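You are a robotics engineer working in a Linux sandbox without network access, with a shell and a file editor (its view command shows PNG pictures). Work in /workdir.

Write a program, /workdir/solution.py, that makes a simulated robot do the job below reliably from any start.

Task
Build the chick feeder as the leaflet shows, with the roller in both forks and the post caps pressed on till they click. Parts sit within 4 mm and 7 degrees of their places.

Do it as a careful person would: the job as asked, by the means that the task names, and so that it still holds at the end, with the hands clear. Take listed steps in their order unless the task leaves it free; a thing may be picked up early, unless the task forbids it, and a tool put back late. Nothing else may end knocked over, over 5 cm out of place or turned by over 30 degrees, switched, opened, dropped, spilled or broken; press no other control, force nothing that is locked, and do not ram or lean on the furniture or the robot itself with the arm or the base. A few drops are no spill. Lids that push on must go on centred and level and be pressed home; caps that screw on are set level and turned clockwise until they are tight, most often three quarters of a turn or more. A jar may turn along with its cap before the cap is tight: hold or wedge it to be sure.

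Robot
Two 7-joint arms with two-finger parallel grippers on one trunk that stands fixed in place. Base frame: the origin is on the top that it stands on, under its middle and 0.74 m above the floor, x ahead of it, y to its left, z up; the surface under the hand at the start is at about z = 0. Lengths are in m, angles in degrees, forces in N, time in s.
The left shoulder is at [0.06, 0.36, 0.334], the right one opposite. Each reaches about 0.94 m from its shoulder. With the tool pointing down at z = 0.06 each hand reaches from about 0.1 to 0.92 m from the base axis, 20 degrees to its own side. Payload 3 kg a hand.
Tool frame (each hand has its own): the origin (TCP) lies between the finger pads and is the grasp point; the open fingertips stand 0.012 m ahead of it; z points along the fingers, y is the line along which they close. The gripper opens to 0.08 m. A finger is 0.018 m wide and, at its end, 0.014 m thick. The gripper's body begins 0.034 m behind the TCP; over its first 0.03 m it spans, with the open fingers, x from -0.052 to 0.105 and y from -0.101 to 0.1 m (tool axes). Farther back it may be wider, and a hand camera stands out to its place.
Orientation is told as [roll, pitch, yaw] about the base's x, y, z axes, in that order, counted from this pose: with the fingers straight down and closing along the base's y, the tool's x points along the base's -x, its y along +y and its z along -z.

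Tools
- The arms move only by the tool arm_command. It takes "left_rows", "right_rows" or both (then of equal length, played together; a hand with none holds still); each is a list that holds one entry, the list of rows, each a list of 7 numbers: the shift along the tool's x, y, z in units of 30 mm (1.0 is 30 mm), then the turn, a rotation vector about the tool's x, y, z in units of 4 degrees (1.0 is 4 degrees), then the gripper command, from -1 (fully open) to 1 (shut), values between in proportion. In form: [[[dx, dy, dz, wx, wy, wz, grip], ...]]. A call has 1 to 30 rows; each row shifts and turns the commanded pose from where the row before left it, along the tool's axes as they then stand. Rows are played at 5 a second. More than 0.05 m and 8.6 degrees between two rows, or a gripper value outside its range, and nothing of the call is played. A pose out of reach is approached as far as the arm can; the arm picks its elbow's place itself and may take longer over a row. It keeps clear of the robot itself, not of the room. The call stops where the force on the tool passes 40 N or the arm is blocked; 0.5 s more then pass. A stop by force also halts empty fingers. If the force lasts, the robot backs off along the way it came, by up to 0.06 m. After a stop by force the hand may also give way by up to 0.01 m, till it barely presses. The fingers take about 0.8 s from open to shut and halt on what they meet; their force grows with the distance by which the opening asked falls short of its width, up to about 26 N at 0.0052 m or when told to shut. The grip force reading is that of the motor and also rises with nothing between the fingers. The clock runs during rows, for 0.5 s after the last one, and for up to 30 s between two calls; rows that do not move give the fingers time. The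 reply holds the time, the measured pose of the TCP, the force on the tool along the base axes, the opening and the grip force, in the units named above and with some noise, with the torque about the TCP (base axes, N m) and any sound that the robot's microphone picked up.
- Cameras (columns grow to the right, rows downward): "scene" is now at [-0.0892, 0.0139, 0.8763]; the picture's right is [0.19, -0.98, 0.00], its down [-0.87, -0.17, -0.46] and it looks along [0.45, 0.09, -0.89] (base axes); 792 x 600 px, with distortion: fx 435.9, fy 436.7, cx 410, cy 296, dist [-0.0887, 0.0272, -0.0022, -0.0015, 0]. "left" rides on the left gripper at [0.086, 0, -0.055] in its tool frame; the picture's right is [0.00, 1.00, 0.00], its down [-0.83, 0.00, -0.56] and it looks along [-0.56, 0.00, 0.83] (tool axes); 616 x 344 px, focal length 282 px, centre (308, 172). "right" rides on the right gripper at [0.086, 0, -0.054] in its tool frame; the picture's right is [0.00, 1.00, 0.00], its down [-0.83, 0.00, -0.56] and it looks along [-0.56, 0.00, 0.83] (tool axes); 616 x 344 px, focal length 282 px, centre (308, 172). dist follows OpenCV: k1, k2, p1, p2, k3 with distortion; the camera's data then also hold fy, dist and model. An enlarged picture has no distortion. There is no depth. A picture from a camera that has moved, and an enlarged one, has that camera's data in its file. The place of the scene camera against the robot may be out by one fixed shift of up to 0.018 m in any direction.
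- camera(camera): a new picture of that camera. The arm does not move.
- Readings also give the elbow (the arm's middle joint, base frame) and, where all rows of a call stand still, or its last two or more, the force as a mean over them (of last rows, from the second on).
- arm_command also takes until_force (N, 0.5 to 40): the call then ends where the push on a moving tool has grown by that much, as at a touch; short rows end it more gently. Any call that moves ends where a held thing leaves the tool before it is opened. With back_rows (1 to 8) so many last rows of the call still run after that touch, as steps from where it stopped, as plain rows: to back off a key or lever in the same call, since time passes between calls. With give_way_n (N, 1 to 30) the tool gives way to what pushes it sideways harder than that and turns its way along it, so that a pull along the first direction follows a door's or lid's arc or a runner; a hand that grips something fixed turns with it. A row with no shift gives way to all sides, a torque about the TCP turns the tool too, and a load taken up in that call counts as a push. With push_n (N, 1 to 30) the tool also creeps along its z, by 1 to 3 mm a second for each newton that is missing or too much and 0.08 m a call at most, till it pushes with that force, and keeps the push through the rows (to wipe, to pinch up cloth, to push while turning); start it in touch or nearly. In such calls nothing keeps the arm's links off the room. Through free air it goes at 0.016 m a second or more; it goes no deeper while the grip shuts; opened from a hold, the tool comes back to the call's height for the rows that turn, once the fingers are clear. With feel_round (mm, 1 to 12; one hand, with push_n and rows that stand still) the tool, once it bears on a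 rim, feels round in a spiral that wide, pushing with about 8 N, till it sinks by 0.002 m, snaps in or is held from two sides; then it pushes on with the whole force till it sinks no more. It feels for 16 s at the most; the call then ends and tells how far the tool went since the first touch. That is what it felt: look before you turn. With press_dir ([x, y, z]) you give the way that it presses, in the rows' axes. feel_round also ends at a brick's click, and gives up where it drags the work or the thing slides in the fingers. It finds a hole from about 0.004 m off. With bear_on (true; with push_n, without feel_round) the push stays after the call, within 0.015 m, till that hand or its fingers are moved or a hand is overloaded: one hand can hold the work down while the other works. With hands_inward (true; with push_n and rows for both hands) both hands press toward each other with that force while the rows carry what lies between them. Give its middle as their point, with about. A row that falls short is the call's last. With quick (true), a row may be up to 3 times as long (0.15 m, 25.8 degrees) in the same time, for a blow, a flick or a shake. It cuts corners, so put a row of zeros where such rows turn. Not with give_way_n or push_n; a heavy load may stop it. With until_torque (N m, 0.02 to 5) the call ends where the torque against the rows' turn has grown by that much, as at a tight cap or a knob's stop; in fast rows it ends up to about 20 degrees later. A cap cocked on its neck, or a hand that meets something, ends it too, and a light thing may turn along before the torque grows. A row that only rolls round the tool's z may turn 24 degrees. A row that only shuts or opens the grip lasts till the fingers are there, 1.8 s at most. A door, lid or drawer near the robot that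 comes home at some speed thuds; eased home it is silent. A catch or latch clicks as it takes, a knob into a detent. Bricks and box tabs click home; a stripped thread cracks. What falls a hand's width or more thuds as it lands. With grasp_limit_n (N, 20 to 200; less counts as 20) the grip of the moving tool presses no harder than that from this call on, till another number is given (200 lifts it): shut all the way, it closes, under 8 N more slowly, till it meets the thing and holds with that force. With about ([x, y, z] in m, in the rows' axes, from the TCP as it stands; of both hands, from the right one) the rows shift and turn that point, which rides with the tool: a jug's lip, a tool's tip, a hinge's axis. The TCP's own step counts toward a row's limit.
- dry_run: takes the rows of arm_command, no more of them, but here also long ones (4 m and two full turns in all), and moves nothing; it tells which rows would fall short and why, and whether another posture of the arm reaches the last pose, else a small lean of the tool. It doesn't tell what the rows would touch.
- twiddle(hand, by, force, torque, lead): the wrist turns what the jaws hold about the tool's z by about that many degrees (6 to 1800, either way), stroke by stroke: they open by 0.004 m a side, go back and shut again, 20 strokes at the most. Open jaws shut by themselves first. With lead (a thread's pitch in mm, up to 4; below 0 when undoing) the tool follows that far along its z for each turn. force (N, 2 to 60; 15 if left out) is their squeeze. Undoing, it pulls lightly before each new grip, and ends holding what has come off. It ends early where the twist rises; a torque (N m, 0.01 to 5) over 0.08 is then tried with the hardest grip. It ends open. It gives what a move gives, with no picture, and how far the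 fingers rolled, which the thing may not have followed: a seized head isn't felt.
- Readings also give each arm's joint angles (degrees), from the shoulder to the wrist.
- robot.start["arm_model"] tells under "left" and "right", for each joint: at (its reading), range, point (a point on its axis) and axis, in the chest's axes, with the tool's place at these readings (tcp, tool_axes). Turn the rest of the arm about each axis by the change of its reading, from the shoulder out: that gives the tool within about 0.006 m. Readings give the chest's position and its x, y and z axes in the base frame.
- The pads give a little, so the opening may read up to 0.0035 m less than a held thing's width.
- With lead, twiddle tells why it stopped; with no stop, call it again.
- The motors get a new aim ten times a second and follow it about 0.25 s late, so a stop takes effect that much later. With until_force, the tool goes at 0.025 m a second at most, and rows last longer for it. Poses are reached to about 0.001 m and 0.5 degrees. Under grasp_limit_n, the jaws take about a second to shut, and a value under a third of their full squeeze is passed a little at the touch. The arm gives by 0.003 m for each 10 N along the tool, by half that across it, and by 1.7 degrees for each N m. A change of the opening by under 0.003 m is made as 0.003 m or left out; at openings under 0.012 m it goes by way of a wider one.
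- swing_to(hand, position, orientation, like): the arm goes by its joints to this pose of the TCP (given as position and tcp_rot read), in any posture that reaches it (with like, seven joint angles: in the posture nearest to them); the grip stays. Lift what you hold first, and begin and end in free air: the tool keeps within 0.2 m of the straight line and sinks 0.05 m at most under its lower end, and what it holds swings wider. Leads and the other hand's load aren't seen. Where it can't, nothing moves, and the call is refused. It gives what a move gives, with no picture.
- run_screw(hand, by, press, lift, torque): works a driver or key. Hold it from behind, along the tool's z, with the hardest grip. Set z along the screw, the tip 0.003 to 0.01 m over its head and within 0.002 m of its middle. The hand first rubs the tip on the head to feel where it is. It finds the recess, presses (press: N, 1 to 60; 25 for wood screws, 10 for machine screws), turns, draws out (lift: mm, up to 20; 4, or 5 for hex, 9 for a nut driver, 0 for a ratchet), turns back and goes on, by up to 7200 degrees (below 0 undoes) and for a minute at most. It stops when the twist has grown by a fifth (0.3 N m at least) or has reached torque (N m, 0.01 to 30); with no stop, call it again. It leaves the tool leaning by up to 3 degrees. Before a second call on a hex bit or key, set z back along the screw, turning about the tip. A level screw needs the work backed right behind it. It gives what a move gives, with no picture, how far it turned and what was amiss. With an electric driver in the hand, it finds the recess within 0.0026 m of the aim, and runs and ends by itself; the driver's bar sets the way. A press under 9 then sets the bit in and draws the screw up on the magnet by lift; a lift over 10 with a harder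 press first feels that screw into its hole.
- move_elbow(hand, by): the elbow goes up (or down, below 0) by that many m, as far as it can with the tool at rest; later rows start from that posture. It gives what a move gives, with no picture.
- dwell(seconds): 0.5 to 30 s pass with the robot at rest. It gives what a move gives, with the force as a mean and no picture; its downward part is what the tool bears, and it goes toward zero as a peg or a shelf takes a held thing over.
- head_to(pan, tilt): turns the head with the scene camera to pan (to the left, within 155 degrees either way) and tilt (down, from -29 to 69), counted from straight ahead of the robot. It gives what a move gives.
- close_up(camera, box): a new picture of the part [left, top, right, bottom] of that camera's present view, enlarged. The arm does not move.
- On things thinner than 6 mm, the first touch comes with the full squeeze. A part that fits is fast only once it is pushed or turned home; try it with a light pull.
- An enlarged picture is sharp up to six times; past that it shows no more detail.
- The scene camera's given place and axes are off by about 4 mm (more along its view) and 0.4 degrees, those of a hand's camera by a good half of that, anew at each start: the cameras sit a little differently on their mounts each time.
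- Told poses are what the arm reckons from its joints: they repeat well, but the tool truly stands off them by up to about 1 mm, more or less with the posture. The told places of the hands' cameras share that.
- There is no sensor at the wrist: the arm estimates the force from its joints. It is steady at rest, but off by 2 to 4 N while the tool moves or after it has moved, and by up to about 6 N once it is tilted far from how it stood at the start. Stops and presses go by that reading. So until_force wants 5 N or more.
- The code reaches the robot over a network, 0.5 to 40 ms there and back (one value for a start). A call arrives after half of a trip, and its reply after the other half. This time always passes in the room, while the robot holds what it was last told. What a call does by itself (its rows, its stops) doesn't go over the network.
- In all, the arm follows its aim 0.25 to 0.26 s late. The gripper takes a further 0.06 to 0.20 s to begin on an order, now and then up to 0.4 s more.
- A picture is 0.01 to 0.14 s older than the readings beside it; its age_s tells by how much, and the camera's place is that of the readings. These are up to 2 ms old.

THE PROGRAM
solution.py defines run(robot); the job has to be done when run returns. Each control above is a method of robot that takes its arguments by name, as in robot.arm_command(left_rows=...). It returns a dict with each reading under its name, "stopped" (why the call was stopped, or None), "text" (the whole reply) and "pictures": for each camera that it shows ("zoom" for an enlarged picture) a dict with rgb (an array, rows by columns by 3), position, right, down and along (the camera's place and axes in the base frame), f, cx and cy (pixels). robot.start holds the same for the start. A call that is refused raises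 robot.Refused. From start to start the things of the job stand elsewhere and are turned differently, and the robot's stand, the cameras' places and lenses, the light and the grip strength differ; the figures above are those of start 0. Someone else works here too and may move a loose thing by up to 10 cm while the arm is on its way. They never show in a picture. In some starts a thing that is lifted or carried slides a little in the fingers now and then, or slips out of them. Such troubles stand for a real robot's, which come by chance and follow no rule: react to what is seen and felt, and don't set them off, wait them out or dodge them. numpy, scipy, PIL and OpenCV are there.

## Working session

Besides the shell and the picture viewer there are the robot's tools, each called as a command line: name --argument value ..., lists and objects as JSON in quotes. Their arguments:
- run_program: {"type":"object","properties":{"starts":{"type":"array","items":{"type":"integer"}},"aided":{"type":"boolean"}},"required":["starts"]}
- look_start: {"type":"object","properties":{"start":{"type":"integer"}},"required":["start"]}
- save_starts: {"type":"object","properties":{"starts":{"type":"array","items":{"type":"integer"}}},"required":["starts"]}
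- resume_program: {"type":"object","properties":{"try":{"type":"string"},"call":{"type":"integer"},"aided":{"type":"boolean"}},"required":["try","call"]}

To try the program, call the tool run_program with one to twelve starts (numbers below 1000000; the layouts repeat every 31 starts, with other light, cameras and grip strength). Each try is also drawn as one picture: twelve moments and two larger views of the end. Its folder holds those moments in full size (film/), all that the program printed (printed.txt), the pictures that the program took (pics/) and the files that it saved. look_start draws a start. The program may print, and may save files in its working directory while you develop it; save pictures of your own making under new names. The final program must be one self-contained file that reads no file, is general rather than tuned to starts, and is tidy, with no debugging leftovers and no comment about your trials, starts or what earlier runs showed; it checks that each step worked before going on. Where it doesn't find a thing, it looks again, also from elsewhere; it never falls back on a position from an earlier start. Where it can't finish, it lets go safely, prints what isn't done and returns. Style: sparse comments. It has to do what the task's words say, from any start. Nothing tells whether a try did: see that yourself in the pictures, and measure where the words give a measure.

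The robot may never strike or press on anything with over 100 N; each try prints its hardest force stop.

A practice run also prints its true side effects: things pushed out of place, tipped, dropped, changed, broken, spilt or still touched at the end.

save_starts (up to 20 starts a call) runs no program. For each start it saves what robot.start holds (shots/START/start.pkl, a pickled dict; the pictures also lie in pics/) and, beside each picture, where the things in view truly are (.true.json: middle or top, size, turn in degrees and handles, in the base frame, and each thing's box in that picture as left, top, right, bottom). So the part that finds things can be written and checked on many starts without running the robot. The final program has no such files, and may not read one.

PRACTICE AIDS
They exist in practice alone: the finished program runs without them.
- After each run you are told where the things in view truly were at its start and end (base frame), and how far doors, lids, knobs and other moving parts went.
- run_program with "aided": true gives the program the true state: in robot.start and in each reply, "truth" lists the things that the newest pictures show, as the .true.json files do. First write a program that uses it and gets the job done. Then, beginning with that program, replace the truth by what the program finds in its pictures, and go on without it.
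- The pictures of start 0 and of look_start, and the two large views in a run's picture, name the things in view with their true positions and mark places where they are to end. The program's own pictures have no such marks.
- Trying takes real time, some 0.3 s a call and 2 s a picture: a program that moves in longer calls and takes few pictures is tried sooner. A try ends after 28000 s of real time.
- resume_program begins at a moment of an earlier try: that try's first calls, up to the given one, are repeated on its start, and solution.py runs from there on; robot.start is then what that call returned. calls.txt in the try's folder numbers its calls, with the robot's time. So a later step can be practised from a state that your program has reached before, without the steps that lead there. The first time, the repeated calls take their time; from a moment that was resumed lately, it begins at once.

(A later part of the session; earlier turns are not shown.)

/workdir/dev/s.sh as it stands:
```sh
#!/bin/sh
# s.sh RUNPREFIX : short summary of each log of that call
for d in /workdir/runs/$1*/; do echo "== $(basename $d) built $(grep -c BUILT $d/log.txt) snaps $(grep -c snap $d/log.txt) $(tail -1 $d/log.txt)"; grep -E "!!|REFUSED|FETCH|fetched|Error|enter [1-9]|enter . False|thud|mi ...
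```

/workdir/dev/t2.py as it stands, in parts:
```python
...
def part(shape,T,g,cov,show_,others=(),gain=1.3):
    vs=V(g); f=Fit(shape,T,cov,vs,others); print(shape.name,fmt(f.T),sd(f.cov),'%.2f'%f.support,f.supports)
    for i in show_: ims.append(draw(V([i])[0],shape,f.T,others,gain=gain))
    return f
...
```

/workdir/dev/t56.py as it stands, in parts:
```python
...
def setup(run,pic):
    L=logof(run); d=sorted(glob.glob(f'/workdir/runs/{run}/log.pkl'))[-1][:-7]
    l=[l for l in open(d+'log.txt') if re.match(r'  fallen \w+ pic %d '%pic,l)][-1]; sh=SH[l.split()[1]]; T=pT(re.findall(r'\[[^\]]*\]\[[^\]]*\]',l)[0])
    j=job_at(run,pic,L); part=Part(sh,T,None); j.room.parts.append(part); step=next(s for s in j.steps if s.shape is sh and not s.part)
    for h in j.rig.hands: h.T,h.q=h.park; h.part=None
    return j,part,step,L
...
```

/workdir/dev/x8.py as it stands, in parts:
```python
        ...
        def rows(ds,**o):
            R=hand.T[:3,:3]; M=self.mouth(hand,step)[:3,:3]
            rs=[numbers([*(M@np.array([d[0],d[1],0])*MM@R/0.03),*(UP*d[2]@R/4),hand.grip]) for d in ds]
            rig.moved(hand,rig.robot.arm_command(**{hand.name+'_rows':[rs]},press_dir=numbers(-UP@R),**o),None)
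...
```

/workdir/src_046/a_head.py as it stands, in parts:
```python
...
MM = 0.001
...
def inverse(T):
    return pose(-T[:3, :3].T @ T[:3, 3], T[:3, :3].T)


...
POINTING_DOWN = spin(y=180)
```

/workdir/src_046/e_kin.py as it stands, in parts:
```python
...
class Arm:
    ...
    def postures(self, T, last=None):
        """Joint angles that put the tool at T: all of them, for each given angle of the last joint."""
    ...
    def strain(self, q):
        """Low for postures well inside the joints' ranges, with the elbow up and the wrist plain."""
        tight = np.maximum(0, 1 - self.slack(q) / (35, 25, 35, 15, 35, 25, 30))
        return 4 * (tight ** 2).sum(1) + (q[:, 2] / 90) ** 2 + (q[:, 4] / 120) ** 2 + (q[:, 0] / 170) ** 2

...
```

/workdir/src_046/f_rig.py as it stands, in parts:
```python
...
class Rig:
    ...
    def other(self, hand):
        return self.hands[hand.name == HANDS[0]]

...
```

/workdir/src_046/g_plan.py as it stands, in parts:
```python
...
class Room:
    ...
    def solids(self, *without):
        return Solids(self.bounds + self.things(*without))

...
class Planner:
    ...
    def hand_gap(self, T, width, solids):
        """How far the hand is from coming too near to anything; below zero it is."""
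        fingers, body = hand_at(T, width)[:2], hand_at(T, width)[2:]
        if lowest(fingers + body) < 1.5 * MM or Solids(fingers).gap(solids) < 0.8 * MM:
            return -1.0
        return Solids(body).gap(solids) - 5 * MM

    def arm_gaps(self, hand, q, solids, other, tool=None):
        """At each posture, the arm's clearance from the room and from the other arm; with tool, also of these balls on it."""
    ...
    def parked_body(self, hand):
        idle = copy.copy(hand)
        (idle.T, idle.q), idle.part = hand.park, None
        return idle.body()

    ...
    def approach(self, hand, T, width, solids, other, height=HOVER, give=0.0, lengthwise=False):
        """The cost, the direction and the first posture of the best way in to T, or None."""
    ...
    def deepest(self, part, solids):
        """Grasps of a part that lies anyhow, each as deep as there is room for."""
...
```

```bash
cd /workdir && dev/s.sh 046; sed -n 1,200p runs/046_start140/log.txt | grep -v "swing" | cut -c1-230 | sed -n 25,110p
```

```text
== 046_start135 built 13 snaps 2 END t=590 calls 487 real 867 cpu 84
== 046_start136 built 13 snaps 2 END t=647 calls 496 real 952 cpu 94
 enter 1 True -6.0
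 enter 2 True -6.0
== 046_start137 built 13 snaps 2 END t=686 calls 506 real 1057 cpu 144
 FETCH cap [93.7 -530.8 0.0][0.0 0.0 79.2]
 fetched True [591.0 -520.2 0.0][-0.0 0.2 169.1]
== 046_start138 built 13 snaps 2 END t=597 calls 461 real 916 cpu 94
 FETCH roller [253.5 259.2 15.0][0.0 0.0 -99.2]
 fetched True [150.3 159.8 13.0][0.1 -0.2 -9.4]
== 046_start139 built 13 snaps 2 END t=610 calls 492 real 890 cpu 84
 enter 0 False -1.6
 enter 1 True -4.5
== 046_start140 built 2 snaps 0 END t=370 calls 254 real 993 cpu 254
 FETCH cap [184.7 -254.2 0.0][0.0 0.0 155.2]
 fetched False [184.7 -254.2 0.0][0.0 0.0 155.2]
 !! Moved the trough has been moved
 FETCH cap [184.7 -254.2 0.0][0.0 0.0 155.2]
 fetched False [184.7 -254.2 0.0][0.0 0.0 155.2]
 FETCH cap [184.7 -254.2 0.0][0.0 0.0 155.2]
 fetched True [150.1 -160.5 0.0][-0.0 0.1 155.1]
 !! Dropped the divider slipped out of the fingers
 FETCH divider [166.8 -352.6 32.2][-70.9 -0.5 -89.2]
 fetched False [166.8 -352.6 32.2][-70.9 -0.5 -89.2]
== 046_start141 built 13 snaps 2 END t=856 calls 599 real 1194 cpu 170
 FETCH roller [503.3 26.4 15.0][0.0 0.0 81.9]
 fetched True [550.3 359.5 13.0][0.2 0.1 82.0]
 enter 1 True -5.9
 enter 1 True -6.0
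 !! Dropped the hoop slipped out of the fingers
 REVIEWED t=406 pic 101 [('post', '[373 380 3]'), ('post', '[374 305 3]'), ('roller', '[550 360 13]'), ('cap', 
 !! Trouble no hoop was found that can be taken
 !! Trouble the left arm was stopped on its way
== 046_start142 built 13 snaps 2 END t=646 calls 517 real 988 cpu 101
 FETCH roller [264.3 170.2 15.0][0.0 0.0 -95.4]
 fetched True [230.0 160.4 13.0][-0.1 -0.2 -95.3]
 !! Moved the trough has been moved
 enter 0 False -1.2
 enter 1 True -6.0
== 046_start143 built 13 snaps 2 END t=609 calls 466 real 898 cpu 88
 enter 0 False -0.8
 enter 1 True -6.1
== 046_start144 built 13 snaps 2 END t=578 calls 465 real 925 cpu 90
== 046_start145 built 13 snaps 2 END t=590 calls 469 real 849 cpu 84
 !! Moved the cap has been moved
== 046_start146 built 13 snaps 2 END t=679 calls 536 real 1005 cpu 99
 FETCH roller [340.2 435.9 15.0][0.0 0.0 179.9]
 #55 REFUSED swing_to {'hand': 'left', 'position': [0.3106076126593447, 0.4341809853261241, 0.16821967018011097
 !! Refusal the left arm cannot swing there: it found no way there; nothing moved
 #60 REFUSED swing_to {'hand': 'left', 'position': [0.30247379440539157, 0.7238228571569572, 0.1487126834972260
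 !! Refusal the left arm cannot swing there: it found no way there; nothing moved
 fetched True [590.6 640.3 13.0][0.0 0.0 120.0]
 FETCH cap [64.3 56.2 0.0][0.0 0.0 -1.6]
 fetched True [230.1 -239.6 0.0][0.1 0.1 88.2]
 !! Moved the post has been moved
  measure pic 32 sup [0.73 0.66] [69 70 68] dhold [-0.09 -0.40 0.44][0.50 0.36 -0.03] vs seat [0.72 -2.86 -0.64][-0.11 -0.12 -0.04] dbase [1.08 0.00 0.01] err[0.4 -1.2 -0.6] tilt 0
  BUILT trough 0.68 [0.86 -2.46 -0.70][-0.18 -0.35 -0.06] err[0.4 -0.8 -0.6] tilt 0
FETCH cap [184.7 -254.2 0.0][0.0 0.0 155.2]
#88 t=209 PICK cap left cost 9.3 tool [-0.0 -13.0 16.9][0.0 -15.0 90.0] part [184.7 -254.2 0.0][0.0 0.0 155.2]
  sight pic 35 0.84 0.83 [-0.71 -0.36 -0.18][-0.09 0.03 -0.08] err[-0.0 -0.6 -0.2] tilt 0
  sight pic 36 0.76 0.87 [-0.17 -0.49 -0.72][-0.04 0.02 0.20] err[-0.2 -1.1 -0.9] tilt 0
  #97 t=236 arm_c l {'until_force': 7} [189.8 -242.9 15.7] F [0.2, 0.4, -0.5] w 0.0518  
  sight pic 37 0.79 0.79 [0.32 0.48 0.72][0.10 -0.10 -0.11] err[0.1 -0.6 -0.2] tilt 0
  held [33.1] hold vs nominal [0.11 -0.00 -0.44][0.03 0.20 -0.06]
  #106 t=249 arm_c l {'until_force': 6} [155.5 -148.8 16.1] F [-0.6, 0.9, 1.4] w 0.0331 stopped in row 22 (left hand): the force on the tool changed by as much as was asked; the commanded  
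  fetched True [150.1 -160.5 0.0][-0.0 0.1 155.1]
#108 t=251 PICK divider left cost 2.8 tool [0.0 0.0 52.0][0.0 -0.0 90.0] part [230.1 -299.0 4.0][0.0 0.0 90.0]
  sight pic 38 0.86 0.83 [1.55 -0.98 0.03][0.05 0.05 -0.48] err[1.7 -0.0 0.0] tilt 0
  sight pic 39 0.66 0.76 [-0.37 0.01 -0.83][-0.08 -0.01 0.10] err[1.3 0.0 -0.8] tilt 0
  sight pic 40 0.60 0.71 [-0.08 -0.04 0.21][-0.05 0.09 -0.10] err[1.3 -0.0 -0.6] tilt 0
  #120 t=265 arm_c l {'until_force': 7} [230.3 -300.7 55.0] F [-0.1, -1.1, 2.7] w 0.023  
  sight pic 41 0.61 0.69 [-0.11 -0.02 -0.60][0.09 0.07 -0.06] err[1.2 -0.1 -1.2] tilt 0
  held [4.6] hold vs nominal [-0.18 0.09 0.39][-0.10 -0.21 0.05]
  measure pic 42 sup [0.68 0.00] [68 68 68] dhold [0.01 0.20 -0.07][0.11 0.05 0.17] vs seat [0.14 0.23 77.56][-0.10 -0.23 0.22] dbase [-0.04 -1.80 0.04] err[1.2 -0.4 -0.7] tilt 0
  #132 t=277 arm_c l {'until_force': 8} [337.0 -85.7 127.1] F [-0.9, -0.5, 1.6] w 0.0046  
  measure pic 44 sup [0.73 0.00] [73 73 73] dhold [0.06 0.06 -0.04][0.10 -0.01 0.07] vs seat [0.15 -0.19 40.93][0.02 -0.12 0.27] dbase [0.03 0.28 0.01] err[1.2 -0.6 -1.4] tilt 0
  #137 t=282 arm_c l {'until_force': 6} [336.9 -85.9 117.6] F [1.0, -2.5, 0.2] w 0.0046  
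  lower ->31.4 (entry 37) False
  enter 0 True -5.6
  #138 t=288 arm_c l {'until_force': 10} [337.8 -86.4 85.3] F [-0.5, -0.8, 1.6] w 0.0046 stopped in row 29 (left hand): the force on the tool changed by as much as was asked; the commanded  
  lower ->-0.9 (entry 37) True
  measure pic 46 sup [0.78 0.00] [78 78 78] dhold [-0.01 0.00 0.03][0.02 -0.01 0.04] vs seat [0.77 -0.64 -0.69][0.12 0.06 -0.17] dbase [-0.04 -0.17 -0.08] err[0.9 -0.3 -1.2] tilt 0
  BUILT divider 0.51 [0.39 0.06 0.31][0.00 0.29 -0.02] err[1.6 -0.5 -0.2] tilt 0
#143 t=292 PICK divider left cost 10.5 tool [0.0 0.0 54.9][-0.0 30.0 90.0] part [230.6 -349.0 4.0][0.0 0.0 -90.1]
  sight pic 49 0.81 0.78 [-0.92 -0.97 -0.09][0.02 0.02 0.69] err[-0.3 0.0 -0.1] tilt 0
  sight pic 50 0.56 0.60 [0.42 0.42 -0.47][0.05 -0.10 0.12] err[0.1 0.4 -0.6] tilt 0
  sight pic 51 0.53 0.55 [0.02 -0.14 -0.13][0.03 -0.04 0.35] err[0.1 0.3 -0.7] tilt 0
  #154 t=306 arm_c l {'until_force': 7} [229.9 -350.0 58.2] F [-0.8, -1.2, 1.4] w 0.0226  
  sight pic 52 0.52 0.55 [-0.05 -0.08 0.18][-0.09 -0.00 0.44] err[0.0 0.3 -0.5] tilt 0
  held [4.6] hold vs nominal [0.09 -0.08 -0.15][0.04 -0.12 0.09]
  !! Dropped the divider slipped out of the fingers
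  RETRIEVE divider pic 60 [230.1 -349.7 3.5][0.1 0.0 -88.5] None
  tumbled 2 0.79 [183.3 -352.3 13.8][-45.4 -0.1 -94.4] err[10.8 -1.8 -6.8] tilt 109
  tumbled 3 0.86 [168.9 -353.9 29.4][-69.1 -3.0 -87.8] err[3.0 -0.3 -1.3] tilt 109
  tumbled 4 0.89 [166.7 -353.3 32.6][-69.7 0.2 -87.9] err[0.9 -0.3 1.6] tilt 109
  fallen divider pic 62 views 4 0.69 [0.78 0.64 0.68 0.67] [166.8 -352.6 32.2][-70.9 -0.5 -89.2] err[1.2 -0.2 0.7] tilt 109 cpu 2.8
  REVIEWED t=354 pic 63 [('post', '[324 331 3]'), ('post', '[325 256 3]'), ('roller', '[86 143 15]'), ('cap', '[150 -160 0]'), ('cap', '[252 -493 0]'), ('divider', '[167 -353 32]')] missing []
  relay None cpu 3.8
FETCH divider [166.8 -352.6 32.2][-70.9 -0.5 -89.2]
  rescue None None cpu 2.8
  fetched False [166.8 -352.6 32.2][-70.9 -0.5 -89.2]
  !! Trouble no divider was found that can be taken
  REVIEWED t=370 pic 70 [('post', '[324 331 3]'), ('post', '[325 256 3]'), ('roller', '[86 143 15]'), ('cap', '[150 -160 0]'), ('cap', '[252 -493 0]'), ('divider', '[167 -353 32]')] missing []
  relay None cpu 4.3
FETCH divider [166.8 -352.6 32.2][-70.9 -0.5 -89.2]
  rescue None None cpu 2.9
  fetched False [166.8 -352.6 32.2][-70.9 -0.5 -89.2]
  !! Trouble no divider was found that can be taken
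  REVIEWED t=370 pic 77 [('post', '[324 331 3]'), ('post', '[325 256 3]'), ('roller', '[86 143 15]'), ('cap', '[150 -160 0]'), ('cap', '[252 -493 0]'), ('divider', '[167 -353 32]')] missing []
  relay None cpu 4.0
FETCH divider [166.8 -352.6 32.2][-70.9 -0.5 -89.2]
  rescue None None cpu 2.7
  fetched False [166.8 -352.6 32.2][-70.9 -0.5 -89.2]
  !! Trouble no divider was found that can be taken
  REVIEWED t=370 pic 84 [('post', '[324 331 3]'), ('post', '[325 256 3]'), ('roller', '[86 143 15]'), ('cap', '[150 -160 0]'), ('cap', '[252 -493 0]'), ('divider', '[167 -353 32]')] missing []
  relay None cpu 4.0
FETCH divider [166.8 -352.6 32.2][-70.9 -0.5 -89.2]
  rescue None None cpu 2.8
  fetched False [166.8 -352.6 32.2][-70.9 -0.5 -89.2]
  !! Trouble no divider was found that can be taken
  REVIEWED t=370 pic 91 [('post', '[324 331 3]'), ('post', '[325 256 3]'), ('roller', '[86 143 15]'), ('cap', '[150 -160 0]'), ('cap', '[252 -493 0]'), ('divider', '[167 -353 32]')] missing []
  relay None cpu 3.8
FETCH divider [166.8 -352.6 32.2][-70.9 -0.5 -89.2]
  rescue None None cpu 2.4
  fetched False [166.8 -352.6 32.2][-70.9 -0.5 -89.2]
  !! Trouble no divider was found that can be taken
  REVIEWED t=370 pic 98 [('post', '[324 331 3]'), ('post', '[325 256 3]'), ('roller', '[86 143 15]'), ('cap', '[150 -160 0]'), ('cap', '[252 -493 0]'), ('divider', '[167 -353 32]')] missing []
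  relay None cpu 3.4
FETCH divider [166.8 -352.6 32.2][-70.9 -0.5 -89.2]
  rescue None None cpu 2.7
  fetched False [166.8 -352.6 32.2][-70.9 -0.5 -89.2]
  !! Trouble no divider was found that can be taken
  REVIEWED t=370 pic 105 [('post', '[324 331 3]'), ('post', '[325 256 3]'), ('roller', '[86 143 15]'), ('cap', '[150 -160 0]'), ('cap', '[252 -493 0]'), ('divider', '[167 -353 32]')] missing []
  relay None cpu 3.7
FETCH divider [166.8 -352.6 32.2][-70.9 -0.5 -89.2]
  rescue None None cpu 2.7
  fetched False [166.8 -352.6 32.2][-70.9 -0.5 -89.2]
  !! Trouble no divider was found that can be taken
  REVIEWED t=370 pic 112 [('post', '[324 331 3]'), ('post', '[325 256 3]'), ('roller', '[86 143 15]'), ('cap', '[150 -160 0]'), ('cap', '[252 -493 0]'), ('divider', '[167 -353 32]')] missing []
  relay None cpu 3.7
FETCH divider [166.8 -352.6 32.2][-70.9 -0.5 -89.2]
```

```bash
cd /workdir && cat dev/lg.py; python dev/lg.py 046_start140 2 0.9 52 60 61 62; grep -n "FOOT\b\|MAST\b\|^HEAD\|KNUCKLE\|def hand_at" -A3 src/b_shapes.py | head -80
```

```text
from truth import *
import sys
SH={s.name:s for s in (BASE,TROUGH,DIVIDER,HOOP,POST,ROLLER,CAP)}
_arms=None
def logof(run):
    d=sorted(glob.glob(f'/workdir/runs/{run}/log.pkl'))[-1]; return pickle.load(open(d,'rb'))
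def viewof(e):
    global _arms
    if _arms is None:
        st=start(0); chest=pose(st["chest position"], np.array(st["chest axes"]).T); _arms={n:Arm(st['arm_model'][n],chest) for n in HANDS}
    p=dict(e,rgb=cv2.imdecode(e['jpg'],1)); cam=e['cam']; B=[(MAST,np.eye(4))]+[(FOOT,shift(0.06,y)) for y in(-.36,.36)]
    for n,(T,w,q,_,_) in e['hands'].items():
        B+=hand_at(T,w,boom=cam!=n)
        if cam!=n: B+=[(KNUCKLE,shift(*b)) for b in _arms[n].place(q[None])[1][0]]
    return View(p,cam,e['mend'][cam],B,e['balance'].get(cam,1.0))
def things_of(e):
    P=[(SH[n],T) for n,T,b,h in e['parts'] or [] if not h]+([(BASE,e['base'])] if e['base'] is not None else [])
    H=[(SH[n],T@hold) for T,w,q,n,hold in e['hands'].values() if n]
    return P,H
if __name__=='__main__':
    L=logof(sys.argv[1]); ims=[]; over=sys.argv[2][-1]=='o'
    for k in sys.argv[4:]:
        e=L[int(k)]; v=viewof(e); im=v.rgb.copy(); P,H=things_of(e)
        if over:
            for sh,T in P+H: im=draw(v,sh,T,[x for x in P+H if x[1] is not T],im,(255,255,0) if any(T is t for _,t in H) else (255,0,255))
        if im.shape[0]>400: im=cv2.resize(im,None,fx=400/im.shape[0],fy=400/im.shape[0],interpolation=cv2.INTER_AREA)
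        cv2.putText(im,k+' '+e['tag'],(5,20),0,0.6,(255,255,0),1); ims.append(im)
    show(ims,int(sys.argv[2].rstrip('o')),float(sys.argv[3]))
```

View /workdir/dev/m.png

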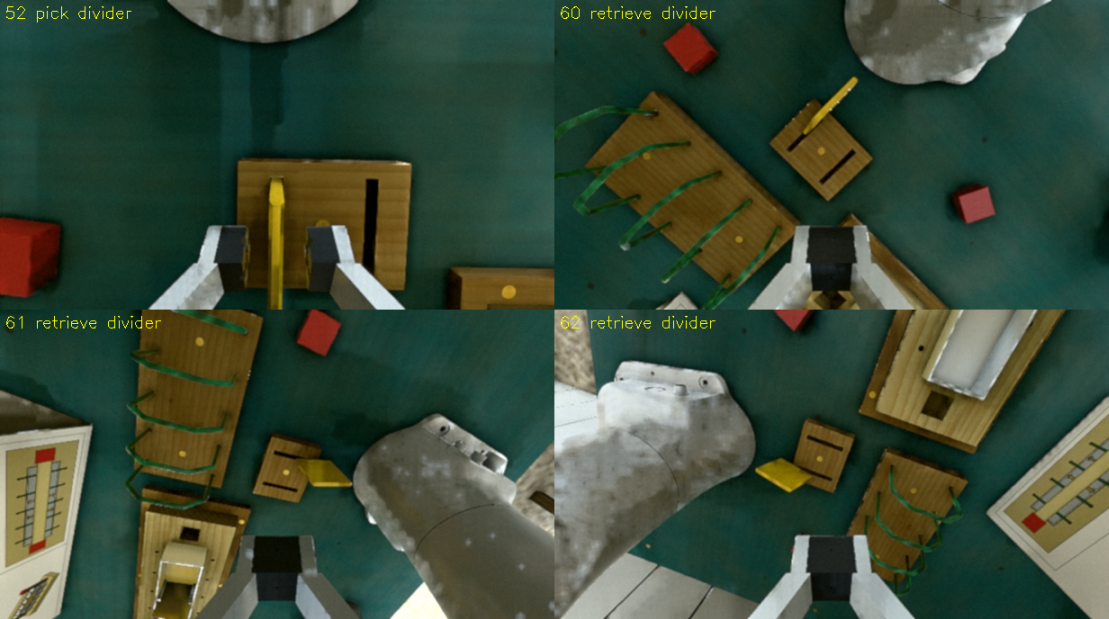

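```bash
cd /workdir && cat dev/t56.py dev/off.py; cat src/e_kin.py
```

```text
from fall import *
import time
def setup(run,pic):
    L=logof(run); d=sorted(glob.glob(f'/workdir/runs/{run}/log.pkl'))[-1][:-7]
    l=[l for l in open(d+'log.txt') if re.match(r'  fallen \w+ pic %d '%pic,l)][-1]; sh=SH[l.split()[1]]; T=pT(re.findall(r'\[[^\]]*\]\[[^\]]*\]',l)[0])
    j=job_at(run,pic,L); part=Part(sh,T,None); j.room.parts.append(part); step=next(s for s in j.steps if s.shape is sh and not s.part)
    for h in j.rig.hands: h.T,h.q=h.park; h.part=None
    return j,part,step,L
def show_(pl): return '%s %.1f %s'%(pl.hand.name,pl.cost,fmt(pl.grasp.T@POINTING_DOWN))
if __name__=='__main__':
  ims=[]
  for a in sys.argv[1:]:
    run,pic=a.split(':'); j,part,step,L=setup(run,int(pic)); P=j.planner; t=time.time()
    G=list(P.deepest(part,j.room.solids())); n=[sum(bool(P.approach(h,part.T@g.T,g.opening,j.room.solids(),P.parked_body(j.rig.other(h)))) for g in G) for h in j.rig.hands]
    M=[]; _m=P.meeting; P.meeting=lambda *a:(M.append(_m(*a)),M[-1])[1]
    pl=P.plan(part,j.seats(step),step.hover) or P.relay(part,j.seats(step),step.hover)
    print(a,part.shape.name,fmt(part.T),'grasps',len(G),n,'meet',[m and round(m[0],1) for m in M],'\n    ',pl and show_(pl),pl and pl.then and show_(pl.then),'%.1fs'%(time.time()-t))
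    v=viewof(L[int(pic)-1]); im=draw(v,part.shape,part.T)
    for s,T in j.room.fixed:
        s2=Shape('x',s.boxes,edges=[e for b in s.boxes for e in box_edges(b)]); im=draw(v,s2,T,im=im,col=(255,255,0))
    ims.append(crop(v,im,part.middle,0.15,(330,250)))
  show(ims,3,0.9)
from lg import *
import re
class FakeRobot:
    Refused=Exception
    def __init__(s,st): s.start=st
ALL={s.name:s for s in (BASE,TROUGH,DIVIDER,HOOP,POST,ROLLER,CAP,LEAFLET,STAND)}; ALL.update({'rack '+k.name:v for k,v in RACKS.items()})
def job_at(run,pic,L=None):
    """the job as it stood at that logged picture"""
    L=L or logof(run); e=L[pic]; d=sorted(glob.glob(f'/workdir/runs/{run}/log.pkl'))[-1][:-7]
    calls=sorted(int(re.findall(r'state_(\d+)',f)[0]) for f in glob.glob(d+'state_*.pkl')); c=max([x for x in calls if x<=e['call']] or calls[:1])
    st=pickle.load(open(d+'state_%d.pkl'%c,'rb'))
    j=Job(FakeRobot(start(0))); rig=j.rig; j.room=r=Room(rig.trunk,st['low'],st['high']); j.planner=Planner(rig,r); r.base=e['base']; r.fixed=[(ALL[n] if isinstance(n,str) else Shape('fixture',n),T) for n,T in st['fixed']]
    for n,T,b,h in e['parts']:
        p=Part(ALL[n],T,None); p.rest=None if b else LOOKS[p.shape].rest[2,3]; p.built,p.held=b,h; r.parts.append(p)
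        if b: min((s for s in j.steps if s.shape is p.shape),key=lambda s:apart(r.base@s.place,T)[0]).part=p
    for h in rig.hands:
        h.T,h.width,h.q,n,h.hold=e['hands'][h.name]; h.aim=h.T
        h.part=next((p for p in r.parts if p.held and p.shape.name==n),None)
    vars(rig.mounts).update(st['mounts']); rig.balance=st['balance']
    return j


# ---------------------------------------------------------------- the arms' geometry

CAMERA = pose((0.0855, 0, -0.0545), np.array([[0, -0.8273, -0.5617], [1, 0, 0], [0, -0.5617, 0.8273]]))
PALM = Shape("palm", [box(22, 103, (-64, -33)), box(32, 103, (-108, -64)), box((-54, -20), 18, (-80, -40)),
                      box(25, 92, (-148, -108)), box(44, 44, (-200, -100))])
BOOM = Shape("boom", [box((74, 110), 17, (-84, -48)), box((20, 80), 8, (-100, -66))])
FINGER = Shape("finger", [box(9, (0, 14), (-9, 12)), box(10, (6, 20), (-20, -9)), box(11, (10, 27), (-34, -20))])
FOOT = Shape("foot", [box((-155, 22), 97, (0, 30)), box((-150, 52), 72, (0, 100)), box((-100, 72), 45, (0, 145))])
MAST = Shape("mast", [box(50, 25, (0, 48)), box(25, 50, (0, 48)), box(39, 39, (0, 80)), box((-130, 76), 27, (75, 116))],
             rods=[(np.array([0, 0, 0.11]), np.array([-0.17, 0, 0.78]), 20 * MM)])
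HEAD = Shape("head", [box((-220, -20), 90, (780, 950))])
KNUCKLE = Shape("knuckle", [box(52, 52, 52)])


def hand_at(T, width, boom=True):
    fingers = [(FINGER, T @ side @ shift(y=width / 2)) for side in (np.eye(4), HALF_TURN[0])]
    return fingers + [(PALM, T)] + [(BOOM, T)] * boom


def beads(placed):
    """Middles and radii of balls that roughly fill the shapes."""
    middles, radii = [], []
    for shape, T in placed:
        for frame, half in shape.blocks:
            counts = np.ceil(half / max(1.3 * half.min(), 12 * MM)).astype(int)
            cells = itertools.product(*((2 * np.arange(n) + 1) / n - 1 for n in counts))
            middles.append(carry(T @ frame, np.array(list(cells)) * half))
            radii.append(np.full(counts.prod(), 0.85 * np.linalg.norm(half / counts)))
    return np.vstack(middles), np.concatenate(radii)


def rolls(axis, angles):
    """Rotations about one axis, or one axis each, by many angles."""
    return Rotation.from_rotvec(axis * np.asarray(angles)[:, None]).as_matrix()


def dot(a, b):
    return (a * b).sum(-1)


def angle_about(axis, u, v):
    return np.arctan2(dot(axis, np.cross(u, v)), dot(u, v) - dot(axis, u) * dot(axis, v))


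def angles_for(axis, u, v, value):
    """The two turns of u about the axis after which u . v has that value; NaN where there are none."""
    fixed = dot(axis, u) * dot(axis, v)
    ratio = (value - fixed) / np.maximum(np.hypot(dot(axis, np.cross(u, v)), dot(u, v) - fixed), 1e-9)
    swing = np.where(np.abs(ratio) <= 1, np.arccos(np.clip(ratio, -1, 1)), np.nan)
    return angle_about(axis, u, v)[:, None] + swing[:, None] * (-1, 1)


class Arm:
    """Forward and inverse kinematics of one arm, with balls that wrap its links. Angles in degrees."""

    def __init__(self, model, chest):
        self.at = np.array(model["at"], float)
        self.low, self.high = np.array(model["range"], float).T
        self.point = carry(chest, model["point"])
        self.axis = unit(np.array(model["axis"]) @ chest[:3, :3].T)
        self.tool = chest @ pose(model["tcp"], Rotation.from_matrix(np.array(model["tool_axes"]).T).as_matrix())
        shoulder, top, elbow, wrist = self.point[[0, 2, 3, 4]]
        back = self.axis[4] * np.sign(self.axis[4] @ (elbow - wrist))
        balls = [(0, shoulder - UP * d, 0.06) for d in (0.16, 0.09)]
        balls += [(1, shoulder + self.axis[1] * d, 0.066) for d in (-0.06, 0, 0.06)]
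        balls += [(1, shoulder + (top - shoulder) * k, 0.06) for k in (0.3, 0.55, 0.8)]
        self.trunk = len(balls)
        balls += [(2, elbow + self.axis[3] * d, 0.062) for d in (-0.05, 0.05)]
        balls += [(3, wrist + back * d, 0.06) for d in (0.34, 0.27, 0.2)]
        self.wrist = len(balls)
        balls += [(4, wrist + back * d + self.axis[5] * s, 0.048) for d in (0.13, 0.06, 0) for s in (-0.06, 0.06)]
        balls += [(5, wrist, 0.055)] + [(6, carry(self.tool, (0, 0, z)), 0.052) for z in (-0.25, -0.2)]
        self.link, self.ball, self.radius = (np.array(column) for column in zip(*balls))

    def links(self, q):
        R, t, motions = np.tile(np.eye(3), (len(q), 1, 1)), np.zeros((len(q), 3)), []
        for point, axis, angle in zip(self.point, self.axis, ((q - self.at) * DEG).T):
            step = rolls(axis, angle)
            t = t + (R @ (point - step @ point)[..., None])[..., 0]
            R = R @ step
            motions.append((R, t))
        return np.stack([R for R, _ in motions], 1), np.stack([t for _, t in motions], 1)

    def place(self, q):
        """The tool's poses and the middles of the balls at these postures."""
        R, t = self.links(q)
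        tools = np.tile(np.eye(4), (len(q), 1, 1))
        tools[:, :3, :3], tools[:, :3, 3] = R[:, 6], t[:, 6]
        return tools @ self.tool, (R[:, self.link] @ self.ball[..., None])[..., 0] + t[:, self.link]

    def postures(self, T, last=None):
        """Joint angles that put the tool at T: all of them, for each given angle of the last joint."""
        a, (shoulder, elbow, wrist, flange) = self.axis, self.point[[0, 3, 4, 6]]
        last = np.arange(self.low[6] + 2, self.high[6], 1.0) if last is None else last
        moved = T @ inverse(self.tool)
        undo = rolls(a[6], (self.at[6] - last) * DEG)
        s = {"q7": (last - self.at[6]) * DEG, "hand": moved[:3, :3] @ undo,
             "reach": carry(moved, undo @ (wrist - flange) + flange) - shoulder}

        def branch(name, angles):
            rows, columns = np.nonzero(np.isfinite(angles))
            s.update({key: value[rows] for key, value in s.items()})
            s[name] = angles[rows, columns]
            return len(rows)

        fore, upper = wrist - elbow, shoulder - elbow
        value = (fore @ fore + upper @ upper - dot(s["reach"], s["reach"])) / 2
        if not branch("q4", angles_for(a[3], np.tile(fore, (len(last), 1)), upper, value)):
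            return np.zeros((0, 7))
        s["bend"] = rolls(a[3], s["q4"])
        bent, way = unit(s["bend"] @ fore - upper), unit(s["reach"])
        hinge = unit(np.cross(bent, way))
        s["aim"] = rolls(hinge, angle_about(hinge, bent, way))
        if not branch("swivel", angles_for(way, s["aim"] @ s["bend"] @ a[4], s["hand"] @ a[5], a[4] @ a[5])):
            return np.zeros((0, 7))
        s["arm"] = rolls(unit(s["reach"]), s["swivel"]) @ s["aim"]
        lean = np.clip(s["arm"] @ a[2] @ a[0], -0.999999, 0.999999)
        if not branch("q2", angles_for(a[1], np.tile(a[2], (len(lean), 1)), a[0], lean)):
            return np.zeros((0, 7))
        second = rolls(a[1], s["q2"])
        q1 = angle_about(a[0], second @ a[2], s["arm"] @ a[2])
        q3 = angle_about(a[2], a[1], (rolls(a[0], q1) @ second).transpose(0, 2, 1) @ s["arm"] @ a[1])
        rest = (s["arm"] @ s["bend"]).transpose(0, 2, 1) @ s["hand"]
        q5 = angle_about(a[4], a[5], rest @ a[5])
        q6 = angle_about(a[5], a[4], rolls(a[4], -q5) @ rest @ a[4])
        q = np.column_stack([q1, s["q2"], q3, s["q4"], q5, q6, s["q7"]]) / DEG + self.at
        q = (q - self.low) % 360 + self.low
        return q[self.slack(q).min(1) > 1.5]

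    def slack(self, q):
        return np.minimum(q - self.low, self.high - q)

    def strain(self, q):
        """Low for postures well inside the joints' ranges, with the elbow up and the wrist plain."""
        tight = np.maximum(0, 1 - self.slack(q) / (35, 25, 35, 15, 35, 25, 30))
        return 4 * (tight ** 2).sum(1) + (q[:, 2] / 90) ** 2 + (q[:, 4] / 120) ** 2 + (q[:, 0] / 170) ** 2

    def follow(self, q, T):
        """The posture at T that the arm would slip into from q nearby, or None."""
        options = self.postures(T, q[6] + 30 * np.linspace(-1, 1, 121) ** 3 + np.linspace(-6, 6, 121))
        if not len(options):
            return None
        change = np.abs(options - q)
        best = np.argmin(((change / 25) ** 2).sum(1) + self.strain(options))
        return options[best] if change[best].max() < 40 else None
```

```bash
cd /workdir/dev && cat > t72.py <<'EOF'
from t56 import *
run,pic=sys.argv[1].split(':'); j,part,step,L=setup(run,int(pic)); P=j.planner
S=j.room.solids(); G=list(P.deepest(part,S)); print(len(G))
for h in j.rig.hands:
    oth=P.parked_body(j.rig.other(h)); rows=[]
    for g in G:
        T=part.T@g.T; q=h.arm.postures(T)
        if not len(q): continue
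        gaps=P.arm_gaps(h,q,S,oth); st=h.arm.strain(q); i=np.argmax(gaps.min(0)-st*0.001)
        rows.append((gaps.min(0)[i],gaps[:,i],st[i],P.hand_gap(T,g.opening,S),g,T))
    rows.sort(key=lambda r:-r[0]); print(h.name,len(rows))
    for r in rows[:6]: print('  ',np.round(r[1]*1000),round(r[2],1),round(r[3]*1000),round(r[4].cost,1),fmt(r[5]@inverse(POINTING_DOWN)),[bool(P.approach(h,r[5],r[4].opening,S,oth,give=g*MM)) for g in (0,3,6,10,15)])
EOF
python t72.py 046_start140:62; grep -n "PICK divider" ../runs/046_start140/log.txt; sed -n 1,22p ../runs/046_start140/log.txt | cut -c1-200
```

```text
14
left 14
   [42. 18.] 0.2 10 10.3 [ 212.15 -351.8    50.75] [-0.71 45.    0.3 ] [True, True, True, True, True]
   [17. 25.] 0.2 2 20.9 [ 189.29 -351.98   67.66] [-1.   60.   -0.07] [True, True, True, True, True]
   [96. 10.] 0.5 1 3.1 [ 194.2  -352.05   51.61] [   0.52  -15.   -179.33] [True, True, True, True, True]
   [38.  9.] 0.2 1 10.3 [ 202.7  -351.97   47.48] [-0.71 45.    0.3 ] [True, True, True, True, True]
   [100.   3.] 0.4 5 1.1 [ 189.29 -352.06   57.78] [   0.52  -15.   -179.33] [False, True, True, True, True]
   [46.  0.] 0.2 0 12.8 [ 194.2  -352.02   54.54] [-0.71 45.    0.3 ] [False, False, True, True, True]
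right 12
   [ 18. 486.] 1.4 10 10.3 [ 212.15 -351.8    50.75] [-0.71 45.    0.3 ] [True, True, True, True, True]
   [ 17. 487.] 0.2 2 20.9 [ 189.29 -351.98   67.66] [-1.   60.   -0.07] [True, True, True, True, True]
   [ 10. 445.] 3.5 1 3.1 [ 194.2  -352.05   51.61] [   0.52  -15.   -179.33] [False, False, False, False, False]
   [  9. 485.] 1.8 1 10.3 [ 202.7  -351.97   47.48] [-0.71 45.    0.3 ] [True, True, True, True, True]
   [  3. 442.] 4.0 5 1.1 [ 189.29 -352.06   57.78] [   0.52  -15.   -179.33] [False, False, False, False, False]
   [  0. 484.] 2.6 0 12.8 [ 194.2  -352.02   54.54] [-0.71 45.    0.3 ] [False, False, True, True, True]
36:#108 t=251 PICK divider left cost 2.8 tool [0.0 0.0 52.0][0.0 -0.0 90.0] part [230.1 -299.0 4.0][0.0 0.0 90.0]
53:#143 t=292 PICK divider left cost 10.5 tool [0.0 0.0 54.9][-0.0 30.0 90.0] part [230.6 -349.0 4.0][0.0 0.0 -90.1]
SURVEY t=97 base [335.3 -59.4 38.1][-0.0 -0.0 90.1] ['t', 'd', 'd', 'h', 'h', 'h', 'h', 'h', 'p', 'p', 'r', 'c', 'c'] {'left': '[-0.4 -0.3 1.2][-0.0 0.1 -0.1]', 'right': '[5.6 -1.6 -1.7][0.1 0.0 -0.1]
FETCH cap [184.7 -254.2 0.0][0.0 0.0 155.2]
  fetched False [184.7 -254.2 0.0][0.0 0.0 155.2]
#39 t=97 PICK trough left cost 1.6 tool [0.0 0.0 26.0][0.0 -0.0 180.0] part [168.5 -88.6 0.0][0.0 0.0 76.4]
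  sight pic 16 0.74 0.70 [-0.11 -0.86 -0.71][-0.01 0.04 -0.02] err[0.4 -0.4 -0.7] tilt 0
  !! Moved the trough has been moved
  REVIEWED t=146 pic 25 [('divider', '[231 -349 4]'), ('divider', '[230 -299 4]'), ('post', '[324 331 3]'), ('post', '[325 256 3]'), ('roller', '[86 143 15]'), ('cap', '[185 -254 0]'), ('cap', '[252 -
FETCH cap [184.7 -254.2 0.0][0.0 0.0 155.2]
  fetched False [184.7 -254.2 0.0][0.0 0.0 155.2]
#59 t=146 PICK trough left cost 0.7 tool [0.0 0.0 26.0][0.0 -0.0 180.0] part [116.6 -123.8 0.0][0.0 0.0 76.9]
  sight pic 25 0.70 0.64 [0.11 -0.58 -0.66][-0.08 -0.02 -0.04] err[0.7 -0.4 -0.7] tilt 0
  sight pic 26 0.76 0.66 [-0.17 -0.04 -0.16][-0.00 -0.01 0.00] err[0.5 -0.4 -0.8] tilt 0
  #66 t=181 arm_c l {'until_force': 7} [116.7 -124.7 25.2] F [1.7, -1.2, 1.0] w 0.0739  
  sight pic 27 0.72 0.65 [-0.11 0.15 0.14][0.13 0.11 0.05] err[0.4 -0.3 -0.7] tilt 0
  held [55.8] hold vs nominal [0.33 0.09 -0.12][-0.21 0.03 -0.04]
  measure pic 28 sup [0.73 0.68] [70 70 70] dhold [0.07 0.56 0.22][0.16 -0.19 0.13] vs seat [0.40 0.59 95.68][0.27 -0.29 0.23] dbase [0.00 0.00 0.00] err[0.6 0.1 -0.3] tilt 0
  #75 t=192 arm_c l {'until_force': 8} [334.5 -59.8 67.1] F [-2.1, -0.3, -0.2] w 0.0558  
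  measure pic 30 sup [0.69 0.69] [69 69 69] dhold [-0.00 0.01 -0.02][-0.08 0.00 0.07] vs seat [-0.12 0.52 10.83][-0.21 0.21 0.09] dbase [0.30 0.00 0.02] err[0.6 0.2 -0.1] tilt 1
  #81 t=197 arm_c l {'until_force': 6} [335.8 -59.8 59.9] F [-0.3, -0.6, -1.1] w 0.0558 stopped in row 8 (left hand): the force on the tool changed by as much as was asked; the commanded p 
  lower ->3.1 (entry 7) True
  #82 t=204 arm_c l {'push_n': 10, 'feel_round': 3} [337.3 -62.3 55.8] F [0.9, 0.5, -1.8] w 0.0558 stopped in row 5 (left hand): it sank and bears again, or is held from two sides; the commanded pose 
  enter 0 True -8.0
```

```bash
cd /workdir && grep -n "Dropped" runs/046_start141/log.txt; awk '/Dropped/{f=1} f' runs/046_start141/log.txt | cut -c1-240 | head -50; grep -B8 Dropped runs/046_start141/log.txt | cut -c1-200
```

```text
105:  !! Dropped the hoop slipped out of the fingers
  !! Dropped the hoop slipped out of the fingers
  RETRIEVE hoop pic 91 [415.0 -290.5 3.0][0.0 -3.3 90.0] None
  tumbled 2 0.76 [426.0 -292.4 3.6][-11.5 -4.8 91.6] err[1.5 -1.6 -1.6] tilt 6
  tumbled 2 0.76 [426.0 -292.4 3.6][-11.5 -4.8 91.6] err[1.5 -1.6 -1.6] tilt 6
  tumbled 2 0.76 [426.0 -292.4 3.6][-11.5 -4.8 91.6] err[1.5 -1.6 -1.6] tilt 6
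  tumbled 2 0.76 [426.0 -292.4 3.6][-11.5 -4.8 91.6] err[1.5 -1.6 -1.6] tilt 6
  tumbled 2 0.76 [426.0 -292.4 3.6][-11.5 -4.8 91.6] err[1.5 -1.6 -1.6] tilt 6
  tumbled 2 0.76 [426.0 -292.4 3.6][-11.5 -4.8 91.6] err[1.5 -1.6 -1.6] tilt 6
  tumbled 2 0.76 [426.0 -292.4 3.6][-11.5 -4.8 91.6] err[1.5 -1.6 -1.6] tilt 6
  REVIEWED t=406 pic 101 [('post', '[373 380 3]'), ('post', '[374 305 3]'), ('roller', '[550 360 13]'), ('cap', '[305 -406 0]'), ('cap', '[120 -195 0]')] missing ['hoop']
#261 t=406 PICK hoop left cost 0.5 tool [0.0 0.0 93.7][0.0 -0.0 90.0] part [416.1 -334.4 3.7][-0.0 -2.9 90.4]
  sight pic 101 0.66 0.70 [0.48 -0.29 -0.04][-0.07 -0.04 -0.29] err[1.5 0.0 -0.4] tilt 3
  sight pic 102 0.66 0.72 [-0.76 0.13 -0.42][0.08 -0.02 0.13] err[0.8 0.1 -0.8] tilt 3
  sight pic 103 0.71 0.72 [-0.14 1.11 -0.22][0.92 0.04 0.37] err[0.7 0.4 -1.1] tilt 3
  #275 t=427 arm_c l {'until_force': 7} [415.8 -339.7 96.7] F [-1.1, -1.5, 1.8] w 0.0229  
  sight pic 104 0.65 0.71 [-0.14 -0.26 -0.34][-0.11 0.02 -0.04] err[0.6 0.2 -1.4] tilt 3
  held [3.7] hold vs nominal [-0.20 -0.30 0.41][0.18 0.01 0.16]
  measure pic 105 sup [0.70 0.86] [74 73 73] dhold [-0.03 -0.10 -0.12][-0.28 0.05 0.12] vs seat [-0.24 -1.30 63.32][-0.45 -0.03 0.00] dbase [0.25 0.47 -0.08] err[0.2 0.7 -0.8] tilt 0
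  #285 t=439 arm_c l {'until_force': 8} [385.2 -57.8 136.2] F [1.4, -0.3, 1.3] w 0.0037  
  measure pic 107 sup [0.69 0.79] [71 71 71] dhold [0.10 -0.72 -0.04][-0.46 -0.03 0.05] vs seat [-0.49 -0.46 26.13][-0.31 0.04 0.04] dbase [0.07 -0.07 -0.06] err[0.1 0.4 -1.1] tilt 0
  #291 t=444 arm_c l {'until_force': 6} [385.0 -58.5 126.0] F [-0.2, 0.5, 3.5] w 0.0037  
  lower ->15.9 (entry 22) False
  enter 0 True -6.1
  #292 t=448 arm_c l {'until_force': 10} [385.5 -59.1 109.1] F [-1.1, -0.8, 4.0] w 0.0037  
  lower ->-1.0 (entry 22) False
  measure pic 109 sup [0.73 0.73] [73 73 70] dhold [0.16 0.33 -0.10][0.19 -0.07 0.18] vs seat [-0.27 -0.97 -1.04][0.27 0.08 0.22] dbase [0.07 0.19 -0.01] err[0.4 0.6 -1.3] tilt 1
  BUILT hoop 0.74 [0.00 -1.57 -0.42][0.97 -1.01 0.50] err[-0.2 -0.6 -0.7] tilt 2
#297 t=451 PICK hoop right cost 0.5 tool [0.0 0.0 93.7][0.0 -0.0 -90.0] part [416.2 -421.7 3.7][0.0 -3.4 90.1]
  sight pic 112 0.72 0.75 [-1.56 -0.46 -0.03][-0.51 -0.03 0.24] err[-0.4 0.4 -0.4] tilt 3
  sight pic 113 0.63 0.73 [0.48 0.09 -0.72][0.13 -0.07 0.04] err[0.0 0.4 -1.1] tilt 3
  sight pic 114 0.64 0.72 [0.11 0.20 0.04][0.09 0.11 0.06] err[0.2 0.5 -1.1] tilt 3
  #307 t=466 arm_c r {'until_force': 7} [415.3 -427.1 96.3] F [-0.7, 0.9, -0.3] w 0.0229  
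  sight pic 115 0.73 0.74 [-0.01 -0.02 -0.16][-0.06 0.03 0.01] err[0.2 0.5 -1.2] tilt 3
  held [3.9] hold vs nominal [-0.21 -0.08 -0.38][0.05 0.05 -0.06]
  measure pic 116 sup [0.62 0.80] [65 65 65] dhold [0.19 0.54 -0.11][0.27 -0.10 0.13] vs seat [0.36 0.30 62.78][0.39 -0.20 0.05] dbase [-0.24 -0.03 0.07] err[-0.7 0.7 -1.3] tilt 0
  #317 t=477 arm_c r {'until_force': 8} [385.5 -9.3 134.9] F [0.8, 1.1, -0.5] w 0.0039  
  measure pic 118 sup [0.68 0.73] [69 69 69] dhold [0.32 -0.79 -0.08][-0.53 -0.15 -0.16] vs seat [0.41 -1.00 25.48][-0.63 -0.26 -0.10] dbase [-0.08 0.09 0.01] err[-0.8 0.4 -0.6] tilt 0
  #323 t=482 arm_c r {'until_force': 6} [384.1 -9.3 125.3] F [-1.7, -1.6, 0.7] w 0.0039  
  lower ->15.9 (entry 22) False
  enter 0 True -6.1
  #324 t=486 arm_c r {'until_force': 10} [384.3 -8.4 108.1] F [-2.6, 0.6, 5.5] w 0.0037  
  lower ->-1.3 (entry 22) False
  measure pic 120 sup [0.74 0.00] [74 74 74] dhold [-0.18 0.43 -0.15][0.38 0.06 0.25] vs seat [0.14 1.23 -1.43][0.37 -0.29 0.12] dbase [-0.06 0.09 -0.04] err[-0.1 0.9 -1.6] tilt 0
  BUILT hoop 0.73 [-0.02 1.72 -0.43][0.96 -0.80 0.35] err[-0.7 1.9 -0.6] tilt 0
#329 t=489 PICK hoop right cost 1.4 tool [0.0 0.0 95.6][-0.0 15.0 90.0] part [415.9 -377.9 3.7][-0.0 3.2 -89.9]
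  sight pic 123 0.70 0.75 [-1.09 -0.87 0.03][-0.29 -0.03 0.29] err[-0.2 -0.2 -0.3] tilt 3
  sight pic 124 0.65 0.76 [0.06 0.28 0.24][0.16 0.00 0.09] err[-0.1 -0.0 -0.1] tilt 3
  sight pic 125 0.67 0.74 [0.15 0.61 -0.30][0.31 -0.04 -0.07] err[-0.0 0.3 -0.4] tilt 3
  #338 t=499 arm_c r {'until_force': 7} [414.7 -383.4 98.9] F [0.3, -1.4, 0.0] w 0.0228  
  sight pic 126 0.57 0.71 [0.07 -0.07 -0.15][-0.09 0.02 -0.13] err[0.1 0.3 -0.6] tilt 3
  BUILT hoop 0.73 [-0.66 0.58 0.48][0.36 -0.05 0.35] err[-0.3 0.5 0.4] tilt 0
#209 t=298 PICK hoop left cost 0.4 tool [0.0 0.0 93.7][0.0 -0.0 -90.0] part [415.7 -290.0 3.7][-0.0 -3.1 90.2]
  sight pic 80 0.65 0.69 [-1.73 -1.60 0.03][-0.49 0.01 -0.20] err[-1.0 -0.8 -0.3] tilt 3
  sight pic 81 0.67 0.71 [1.20 1.15 -0.77][0.64 -0.05 0.31] err[0.2 -0.2 -1.1] tilt 3
  sight pic 82 0.70 0.70 [-0.18 -0.01 0.08][0.07 0.05 -0.52] err[0.0 -0.3 -1.0] tilt 3
  #219 t=309 arm_c l {'until_force': 7} [415.1 -296.0 96.3] F [0.0, -2.0, 1.0] w 0.0226  
  sight pic 83 0.67 0.70 [0.02 0.02 -0.06][-0.01 0.02 0.16] err[0.0 -0.2 -1.1] tilt 3
  #222 t=312 arm_c l {} [414.9 -295.8 126.4] F [-0.4, 0.7, 2.1] w 0.0 stopped in row 5 (left hand): the held thing left the tool; the commanded pose is now the measured o 
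  !! Dropped the hoop slipped out of the fingers
```

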